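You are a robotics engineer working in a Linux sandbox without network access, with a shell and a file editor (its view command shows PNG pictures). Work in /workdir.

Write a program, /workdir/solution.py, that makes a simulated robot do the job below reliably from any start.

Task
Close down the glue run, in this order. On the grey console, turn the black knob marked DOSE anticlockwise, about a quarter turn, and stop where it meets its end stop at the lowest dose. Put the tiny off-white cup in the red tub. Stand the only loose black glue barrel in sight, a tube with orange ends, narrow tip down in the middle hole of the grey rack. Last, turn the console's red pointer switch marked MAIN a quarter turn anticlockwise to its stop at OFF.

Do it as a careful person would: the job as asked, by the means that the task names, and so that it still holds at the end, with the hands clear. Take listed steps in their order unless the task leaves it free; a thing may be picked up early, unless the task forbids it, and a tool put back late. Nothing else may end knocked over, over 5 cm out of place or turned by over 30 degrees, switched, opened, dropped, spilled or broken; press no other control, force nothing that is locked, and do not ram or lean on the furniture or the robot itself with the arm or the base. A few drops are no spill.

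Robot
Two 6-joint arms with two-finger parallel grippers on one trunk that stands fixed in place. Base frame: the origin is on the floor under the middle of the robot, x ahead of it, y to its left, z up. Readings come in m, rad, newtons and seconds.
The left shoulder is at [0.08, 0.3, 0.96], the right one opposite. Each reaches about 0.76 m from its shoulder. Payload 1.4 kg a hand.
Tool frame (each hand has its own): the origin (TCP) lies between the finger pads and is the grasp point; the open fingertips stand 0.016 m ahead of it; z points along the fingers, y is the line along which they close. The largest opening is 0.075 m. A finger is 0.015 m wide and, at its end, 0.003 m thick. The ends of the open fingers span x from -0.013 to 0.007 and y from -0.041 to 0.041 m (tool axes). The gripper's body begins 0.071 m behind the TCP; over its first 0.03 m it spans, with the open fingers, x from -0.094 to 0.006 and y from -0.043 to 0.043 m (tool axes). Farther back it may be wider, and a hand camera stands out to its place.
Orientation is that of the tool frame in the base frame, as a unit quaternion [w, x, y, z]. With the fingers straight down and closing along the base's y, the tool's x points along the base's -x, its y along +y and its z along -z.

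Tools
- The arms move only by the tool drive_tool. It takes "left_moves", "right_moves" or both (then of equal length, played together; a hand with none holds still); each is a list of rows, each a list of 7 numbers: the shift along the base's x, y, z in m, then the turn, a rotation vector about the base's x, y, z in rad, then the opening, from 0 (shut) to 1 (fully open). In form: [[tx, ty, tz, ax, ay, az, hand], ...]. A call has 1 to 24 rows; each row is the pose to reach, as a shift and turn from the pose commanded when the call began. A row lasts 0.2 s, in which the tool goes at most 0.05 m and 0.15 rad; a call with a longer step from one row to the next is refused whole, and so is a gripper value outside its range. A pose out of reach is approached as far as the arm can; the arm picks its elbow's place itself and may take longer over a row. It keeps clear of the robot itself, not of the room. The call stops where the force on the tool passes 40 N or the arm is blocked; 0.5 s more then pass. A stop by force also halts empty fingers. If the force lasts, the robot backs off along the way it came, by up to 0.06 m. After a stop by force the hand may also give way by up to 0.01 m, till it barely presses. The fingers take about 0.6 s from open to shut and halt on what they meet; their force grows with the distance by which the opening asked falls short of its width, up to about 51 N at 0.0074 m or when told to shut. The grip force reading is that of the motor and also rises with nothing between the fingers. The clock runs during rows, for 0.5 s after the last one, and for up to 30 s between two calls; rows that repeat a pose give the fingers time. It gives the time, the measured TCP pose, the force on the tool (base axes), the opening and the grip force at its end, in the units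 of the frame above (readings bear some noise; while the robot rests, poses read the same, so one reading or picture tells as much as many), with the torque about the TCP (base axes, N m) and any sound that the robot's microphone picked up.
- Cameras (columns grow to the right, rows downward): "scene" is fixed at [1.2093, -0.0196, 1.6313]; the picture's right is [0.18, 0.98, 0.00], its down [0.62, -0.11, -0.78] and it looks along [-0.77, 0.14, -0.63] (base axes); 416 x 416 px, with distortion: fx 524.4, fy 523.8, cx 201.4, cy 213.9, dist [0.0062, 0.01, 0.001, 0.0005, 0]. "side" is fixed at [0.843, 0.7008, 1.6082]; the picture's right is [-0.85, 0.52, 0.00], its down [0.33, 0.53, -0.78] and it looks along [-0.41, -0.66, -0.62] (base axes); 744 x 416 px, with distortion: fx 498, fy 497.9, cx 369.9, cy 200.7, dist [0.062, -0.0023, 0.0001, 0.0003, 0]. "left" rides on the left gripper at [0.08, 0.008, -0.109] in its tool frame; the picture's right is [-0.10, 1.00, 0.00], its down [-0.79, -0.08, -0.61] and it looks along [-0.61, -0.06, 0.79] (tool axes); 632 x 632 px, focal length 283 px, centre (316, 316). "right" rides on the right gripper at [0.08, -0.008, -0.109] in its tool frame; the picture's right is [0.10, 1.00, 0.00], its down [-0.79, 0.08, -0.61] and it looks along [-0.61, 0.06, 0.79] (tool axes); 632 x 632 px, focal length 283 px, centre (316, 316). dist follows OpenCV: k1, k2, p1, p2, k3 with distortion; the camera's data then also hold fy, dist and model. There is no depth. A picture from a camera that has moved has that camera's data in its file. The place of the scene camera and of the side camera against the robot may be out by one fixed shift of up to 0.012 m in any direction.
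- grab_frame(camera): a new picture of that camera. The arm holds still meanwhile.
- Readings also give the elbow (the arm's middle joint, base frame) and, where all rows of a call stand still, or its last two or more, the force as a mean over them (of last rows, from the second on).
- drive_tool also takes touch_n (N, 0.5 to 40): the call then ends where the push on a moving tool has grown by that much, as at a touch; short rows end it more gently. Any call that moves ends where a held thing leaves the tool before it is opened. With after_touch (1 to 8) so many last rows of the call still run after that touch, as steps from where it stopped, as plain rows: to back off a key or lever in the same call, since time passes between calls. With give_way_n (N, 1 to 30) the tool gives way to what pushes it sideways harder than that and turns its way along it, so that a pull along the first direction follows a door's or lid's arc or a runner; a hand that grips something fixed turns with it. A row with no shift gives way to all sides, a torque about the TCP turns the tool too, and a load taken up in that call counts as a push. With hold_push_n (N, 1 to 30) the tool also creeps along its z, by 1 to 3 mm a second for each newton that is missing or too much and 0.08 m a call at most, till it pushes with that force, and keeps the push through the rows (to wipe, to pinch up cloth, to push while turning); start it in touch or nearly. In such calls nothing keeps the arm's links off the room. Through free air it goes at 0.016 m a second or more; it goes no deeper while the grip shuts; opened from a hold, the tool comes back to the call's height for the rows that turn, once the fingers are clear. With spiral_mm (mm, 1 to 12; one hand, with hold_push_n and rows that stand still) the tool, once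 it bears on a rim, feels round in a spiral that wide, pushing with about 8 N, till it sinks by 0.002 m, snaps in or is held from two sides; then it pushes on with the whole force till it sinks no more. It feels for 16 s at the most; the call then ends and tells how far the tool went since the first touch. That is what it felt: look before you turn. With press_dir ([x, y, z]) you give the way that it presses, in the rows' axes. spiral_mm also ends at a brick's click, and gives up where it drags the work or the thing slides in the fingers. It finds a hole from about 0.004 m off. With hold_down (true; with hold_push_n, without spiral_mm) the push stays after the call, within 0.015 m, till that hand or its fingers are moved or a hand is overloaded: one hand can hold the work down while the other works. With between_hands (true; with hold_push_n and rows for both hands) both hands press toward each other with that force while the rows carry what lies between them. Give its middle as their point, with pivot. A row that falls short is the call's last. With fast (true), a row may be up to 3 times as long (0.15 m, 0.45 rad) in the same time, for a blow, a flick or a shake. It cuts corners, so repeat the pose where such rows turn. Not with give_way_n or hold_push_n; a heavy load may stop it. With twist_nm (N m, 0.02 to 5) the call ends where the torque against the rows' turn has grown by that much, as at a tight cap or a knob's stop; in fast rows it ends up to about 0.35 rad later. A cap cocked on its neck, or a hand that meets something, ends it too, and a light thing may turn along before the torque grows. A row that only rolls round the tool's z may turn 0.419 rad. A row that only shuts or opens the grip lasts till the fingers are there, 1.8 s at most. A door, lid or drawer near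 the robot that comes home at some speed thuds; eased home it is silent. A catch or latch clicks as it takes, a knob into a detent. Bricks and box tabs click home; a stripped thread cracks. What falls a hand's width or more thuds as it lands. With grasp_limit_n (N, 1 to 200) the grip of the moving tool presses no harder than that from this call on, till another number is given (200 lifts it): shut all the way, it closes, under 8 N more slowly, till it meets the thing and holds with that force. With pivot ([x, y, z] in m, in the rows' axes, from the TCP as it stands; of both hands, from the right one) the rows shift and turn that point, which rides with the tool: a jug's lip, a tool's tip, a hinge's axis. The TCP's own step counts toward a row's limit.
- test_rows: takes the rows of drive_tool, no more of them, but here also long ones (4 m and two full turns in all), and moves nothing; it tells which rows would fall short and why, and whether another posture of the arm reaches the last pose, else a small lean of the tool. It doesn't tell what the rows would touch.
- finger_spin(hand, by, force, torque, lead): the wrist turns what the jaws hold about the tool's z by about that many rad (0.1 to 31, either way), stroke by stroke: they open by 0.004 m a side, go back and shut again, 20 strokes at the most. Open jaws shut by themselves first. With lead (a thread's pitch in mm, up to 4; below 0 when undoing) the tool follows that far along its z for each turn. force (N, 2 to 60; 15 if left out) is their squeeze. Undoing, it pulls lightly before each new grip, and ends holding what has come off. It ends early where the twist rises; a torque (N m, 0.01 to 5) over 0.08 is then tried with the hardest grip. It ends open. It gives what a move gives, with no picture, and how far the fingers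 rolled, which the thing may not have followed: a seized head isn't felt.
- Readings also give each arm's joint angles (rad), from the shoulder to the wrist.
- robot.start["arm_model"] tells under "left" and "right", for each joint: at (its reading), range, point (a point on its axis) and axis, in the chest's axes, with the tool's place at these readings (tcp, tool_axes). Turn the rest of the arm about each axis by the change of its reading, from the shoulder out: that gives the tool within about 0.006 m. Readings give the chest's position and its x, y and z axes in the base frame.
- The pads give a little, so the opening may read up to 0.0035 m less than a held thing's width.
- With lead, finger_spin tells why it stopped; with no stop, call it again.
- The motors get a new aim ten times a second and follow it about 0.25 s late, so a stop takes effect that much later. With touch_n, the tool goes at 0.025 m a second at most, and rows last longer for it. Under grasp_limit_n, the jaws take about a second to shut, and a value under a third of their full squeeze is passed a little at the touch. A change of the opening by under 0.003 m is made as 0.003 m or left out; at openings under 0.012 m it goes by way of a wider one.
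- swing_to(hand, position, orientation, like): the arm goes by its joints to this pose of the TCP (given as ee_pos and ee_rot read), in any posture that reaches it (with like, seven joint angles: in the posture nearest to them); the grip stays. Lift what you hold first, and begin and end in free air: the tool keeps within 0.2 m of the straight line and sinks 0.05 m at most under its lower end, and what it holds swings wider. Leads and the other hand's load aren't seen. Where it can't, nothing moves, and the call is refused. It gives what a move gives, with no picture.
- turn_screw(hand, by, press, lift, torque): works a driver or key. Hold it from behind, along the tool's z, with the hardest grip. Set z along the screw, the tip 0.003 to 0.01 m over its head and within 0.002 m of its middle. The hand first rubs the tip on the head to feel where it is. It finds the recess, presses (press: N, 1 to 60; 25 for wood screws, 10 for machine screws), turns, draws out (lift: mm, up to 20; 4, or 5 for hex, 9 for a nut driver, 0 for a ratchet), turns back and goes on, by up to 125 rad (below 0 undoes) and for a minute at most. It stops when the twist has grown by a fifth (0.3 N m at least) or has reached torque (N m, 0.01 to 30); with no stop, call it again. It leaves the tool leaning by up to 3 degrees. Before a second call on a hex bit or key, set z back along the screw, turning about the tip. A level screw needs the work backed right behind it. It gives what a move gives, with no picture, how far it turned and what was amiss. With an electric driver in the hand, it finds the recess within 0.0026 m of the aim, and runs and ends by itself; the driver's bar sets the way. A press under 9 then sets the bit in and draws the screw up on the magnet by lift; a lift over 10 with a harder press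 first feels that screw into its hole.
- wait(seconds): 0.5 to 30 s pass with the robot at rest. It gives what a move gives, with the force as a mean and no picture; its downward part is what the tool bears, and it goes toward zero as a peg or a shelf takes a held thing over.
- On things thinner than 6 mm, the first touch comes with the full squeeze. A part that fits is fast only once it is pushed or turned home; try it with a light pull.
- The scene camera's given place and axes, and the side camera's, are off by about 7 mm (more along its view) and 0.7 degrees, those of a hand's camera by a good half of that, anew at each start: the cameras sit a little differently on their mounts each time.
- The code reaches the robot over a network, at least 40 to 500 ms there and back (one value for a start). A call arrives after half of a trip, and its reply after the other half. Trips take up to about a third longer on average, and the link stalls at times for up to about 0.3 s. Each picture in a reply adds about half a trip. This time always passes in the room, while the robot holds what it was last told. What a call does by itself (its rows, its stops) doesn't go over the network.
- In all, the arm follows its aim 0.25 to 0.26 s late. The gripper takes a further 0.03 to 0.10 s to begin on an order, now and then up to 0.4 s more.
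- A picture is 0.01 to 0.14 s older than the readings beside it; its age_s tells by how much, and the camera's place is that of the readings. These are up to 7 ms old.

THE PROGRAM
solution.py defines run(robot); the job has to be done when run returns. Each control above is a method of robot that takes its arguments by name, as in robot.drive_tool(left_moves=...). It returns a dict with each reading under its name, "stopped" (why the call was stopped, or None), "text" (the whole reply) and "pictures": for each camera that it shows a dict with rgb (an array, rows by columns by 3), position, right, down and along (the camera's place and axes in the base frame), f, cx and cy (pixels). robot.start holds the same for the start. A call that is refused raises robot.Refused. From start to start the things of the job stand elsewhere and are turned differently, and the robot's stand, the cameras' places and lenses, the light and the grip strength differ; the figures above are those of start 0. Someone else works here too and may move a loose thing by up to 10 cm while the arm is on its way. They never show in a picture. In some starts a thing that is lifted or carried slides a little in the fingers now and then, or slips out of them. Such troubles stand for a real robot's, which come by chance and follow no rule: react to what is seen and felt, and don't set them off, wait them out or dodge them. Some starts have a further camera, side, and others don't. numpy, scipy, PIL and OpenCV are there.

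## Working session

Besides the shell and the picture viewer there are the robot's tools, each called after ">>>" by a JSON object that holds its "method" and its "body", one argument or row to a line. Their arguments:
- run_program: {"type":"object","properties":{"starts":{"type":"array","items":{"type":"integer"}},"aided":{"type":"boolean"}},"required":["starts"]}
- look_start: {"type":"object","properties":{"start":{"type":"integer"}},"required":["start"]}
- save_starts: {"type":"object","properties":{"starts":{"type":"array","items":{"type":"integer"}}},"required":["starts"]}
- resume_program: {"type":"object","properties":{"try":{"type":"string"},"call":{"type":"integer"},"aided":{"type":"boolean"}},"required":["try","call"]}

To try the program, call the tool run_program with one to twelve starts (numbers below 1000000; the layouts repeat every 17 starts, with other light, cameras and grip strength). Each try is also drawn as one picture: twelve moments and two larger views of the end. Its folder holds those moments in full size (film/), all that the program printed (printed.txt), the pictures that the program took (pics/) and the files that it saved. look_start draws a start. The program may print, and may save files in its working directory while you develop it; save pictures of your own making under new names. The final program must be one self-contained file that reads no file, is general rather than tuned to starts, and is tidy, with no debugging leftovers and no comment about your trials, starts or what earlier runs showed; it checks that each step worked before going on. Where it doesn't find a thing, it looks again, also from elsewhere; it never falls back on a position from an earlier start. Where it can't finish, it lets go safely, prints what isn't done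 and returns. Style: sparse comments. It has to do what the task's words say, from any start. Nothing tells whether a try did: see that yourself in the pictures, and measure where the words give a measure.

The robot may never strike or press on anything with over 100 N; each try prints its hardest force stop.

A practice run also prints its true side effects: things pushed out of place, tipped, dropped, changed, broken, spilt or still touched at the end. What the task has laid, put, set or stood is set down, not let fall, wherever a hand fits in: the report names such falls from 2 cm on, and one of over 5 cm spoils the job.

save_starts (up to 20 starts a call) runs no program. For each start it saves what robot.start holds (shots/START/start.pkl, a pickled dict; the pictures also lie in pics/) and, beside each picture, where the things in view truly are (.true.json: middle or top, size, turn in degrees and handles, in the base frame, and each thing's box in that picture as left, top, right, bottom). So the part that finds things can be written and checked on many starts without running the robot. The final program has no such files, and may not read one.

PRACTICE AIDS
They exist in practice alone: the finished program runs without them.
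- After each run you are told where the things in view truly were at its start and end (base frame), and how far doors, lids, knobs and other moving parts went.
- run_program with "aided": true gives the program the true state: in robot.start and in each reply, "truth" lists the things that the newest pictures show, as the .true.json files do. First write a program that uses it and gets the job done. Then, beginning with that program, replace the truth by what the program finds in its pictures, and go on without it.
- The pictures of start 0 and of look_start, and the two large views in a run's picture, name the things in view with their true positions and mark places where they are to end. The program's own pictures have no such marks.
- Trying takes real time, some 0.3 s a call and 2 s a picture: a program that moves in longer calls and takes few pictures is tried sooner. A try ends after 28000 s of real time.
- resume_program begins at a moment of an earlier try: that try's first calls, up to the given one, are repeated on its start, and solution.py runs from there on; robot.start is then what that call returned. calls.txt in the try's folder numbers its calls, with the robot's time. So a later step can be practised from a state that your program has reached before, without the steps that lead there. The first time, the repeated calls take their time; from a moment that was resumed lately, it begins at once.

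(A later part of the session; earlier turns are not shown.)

View /tmp/s4.png

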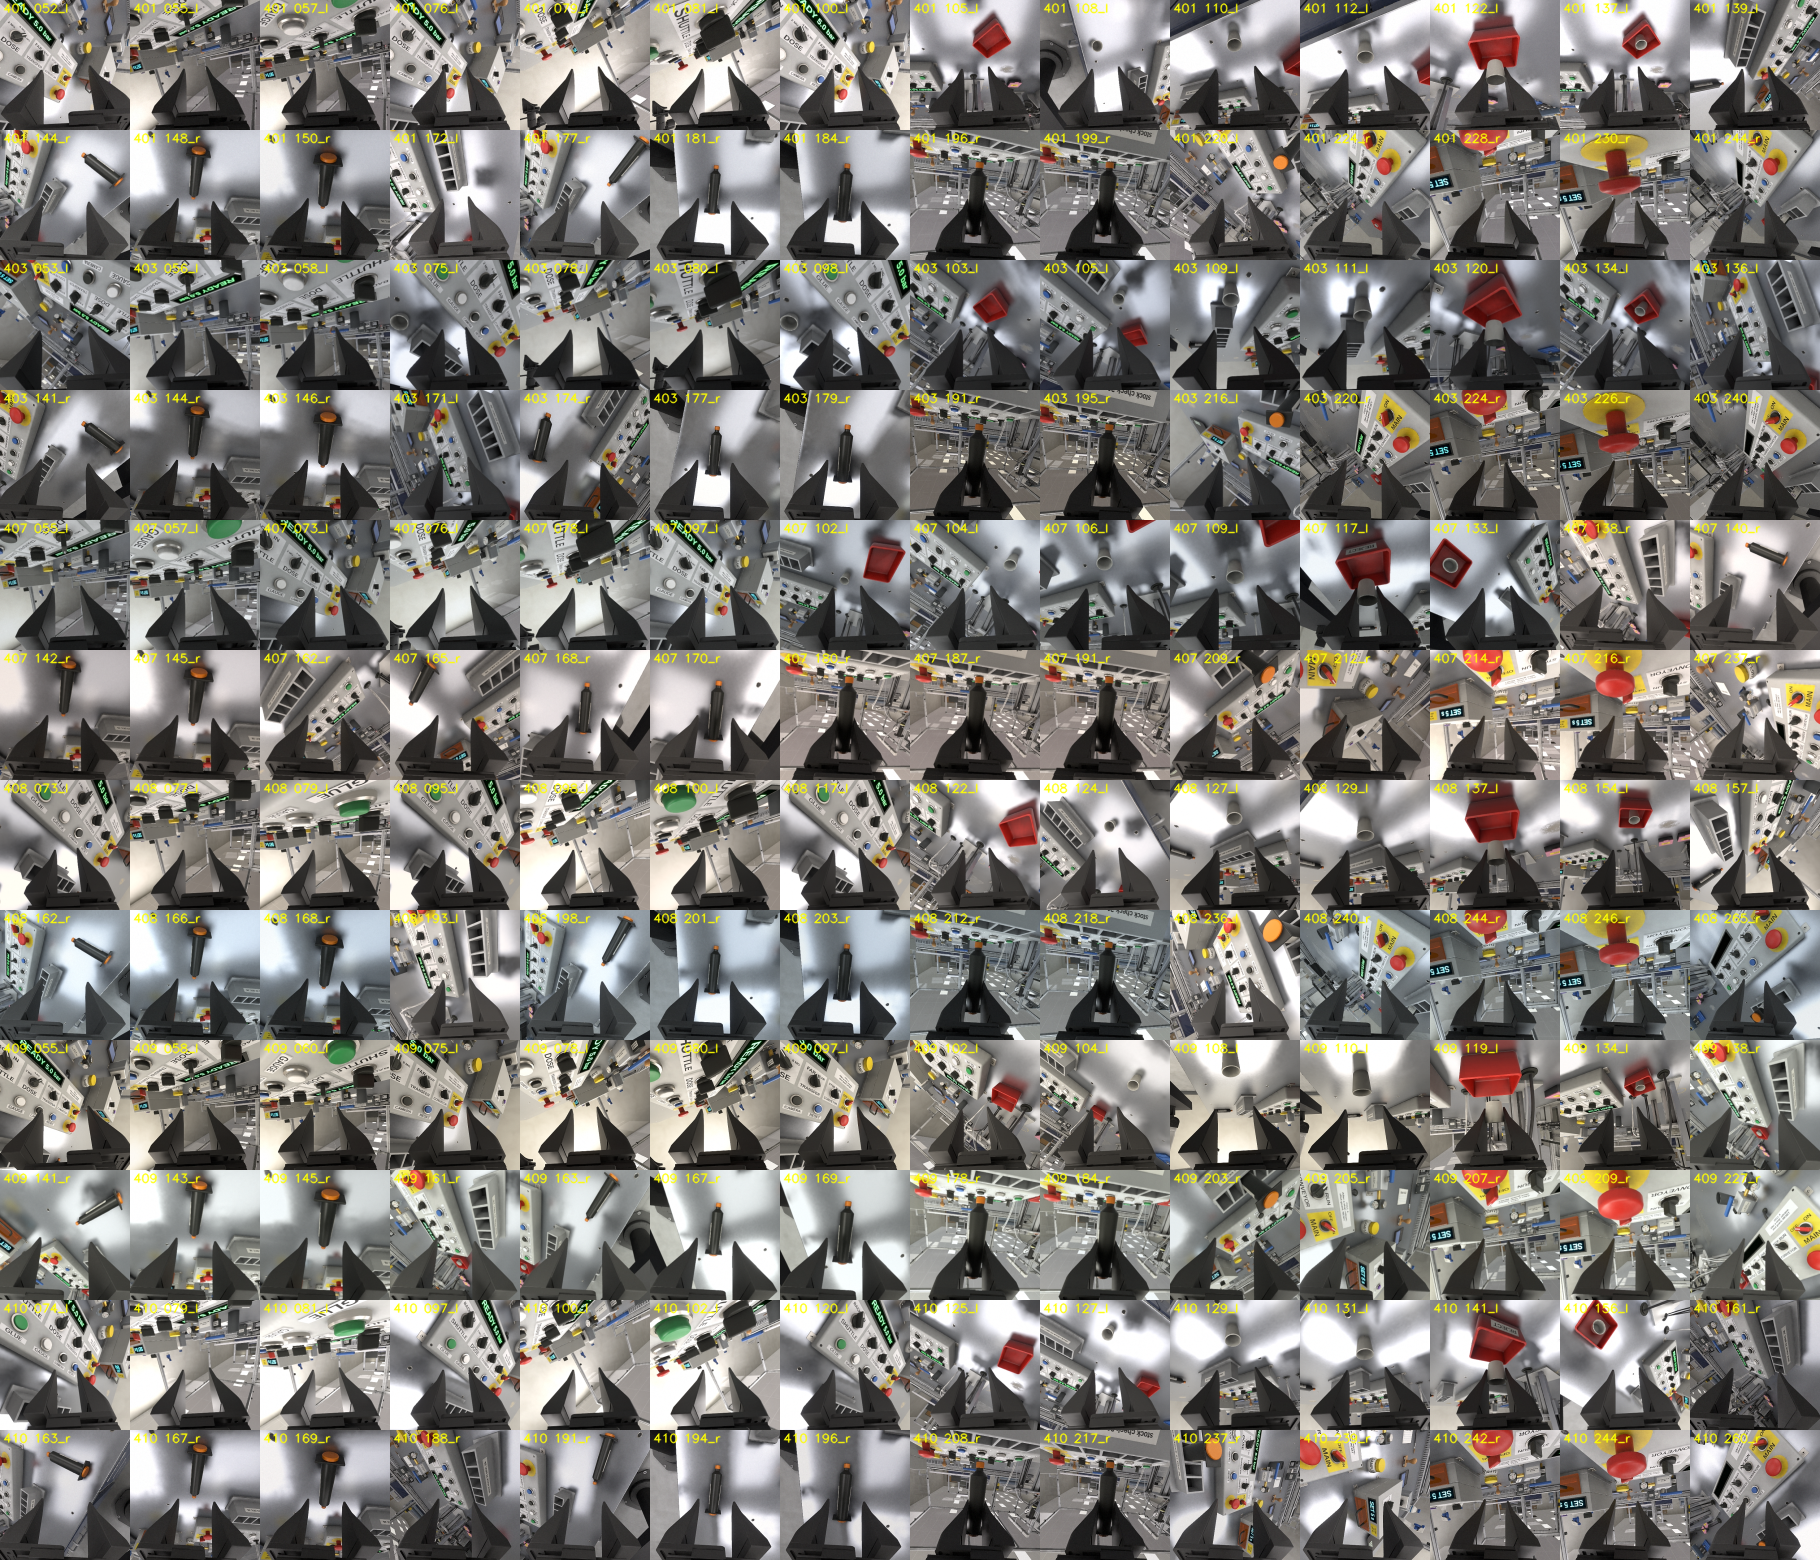

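View /tmp/s5.png

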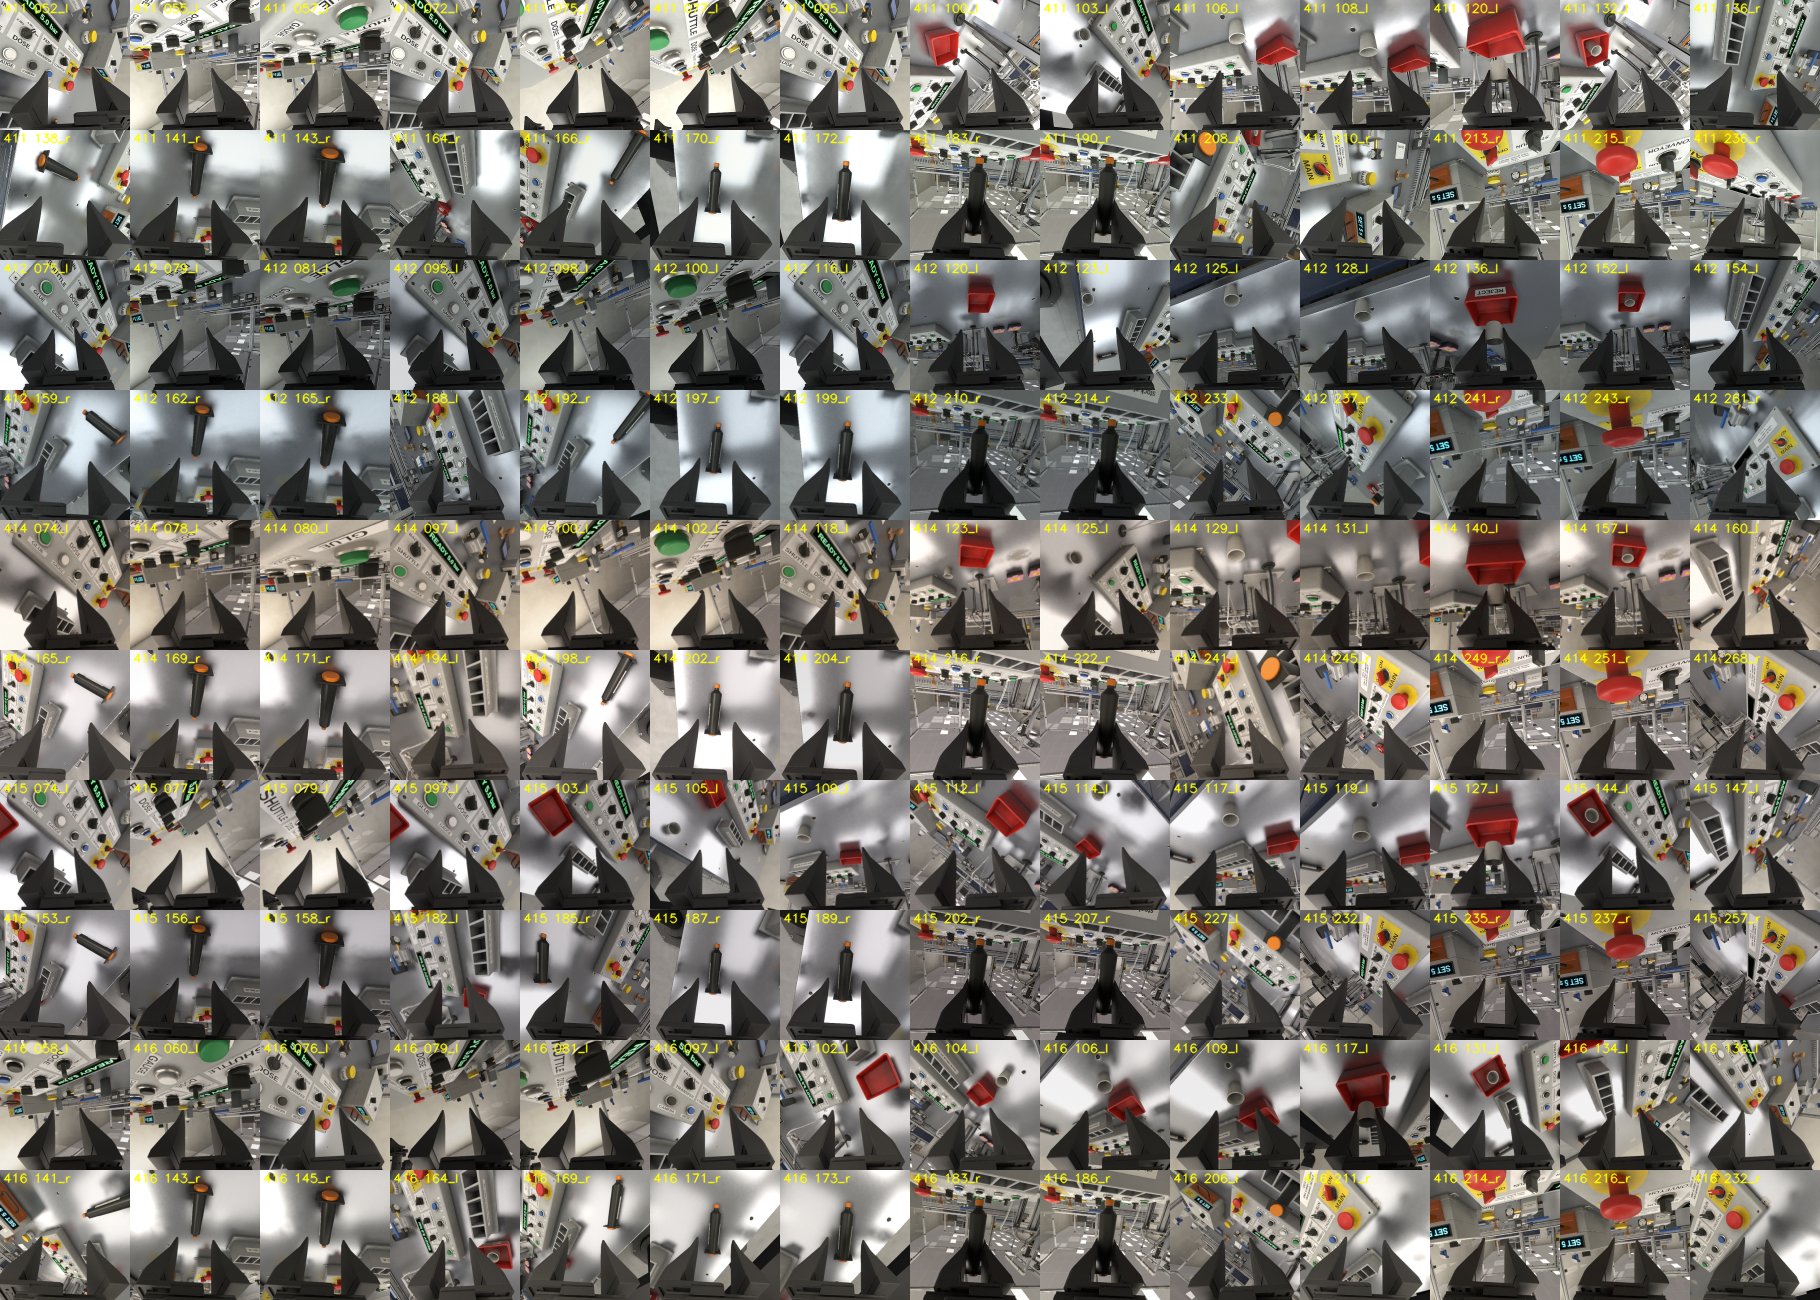

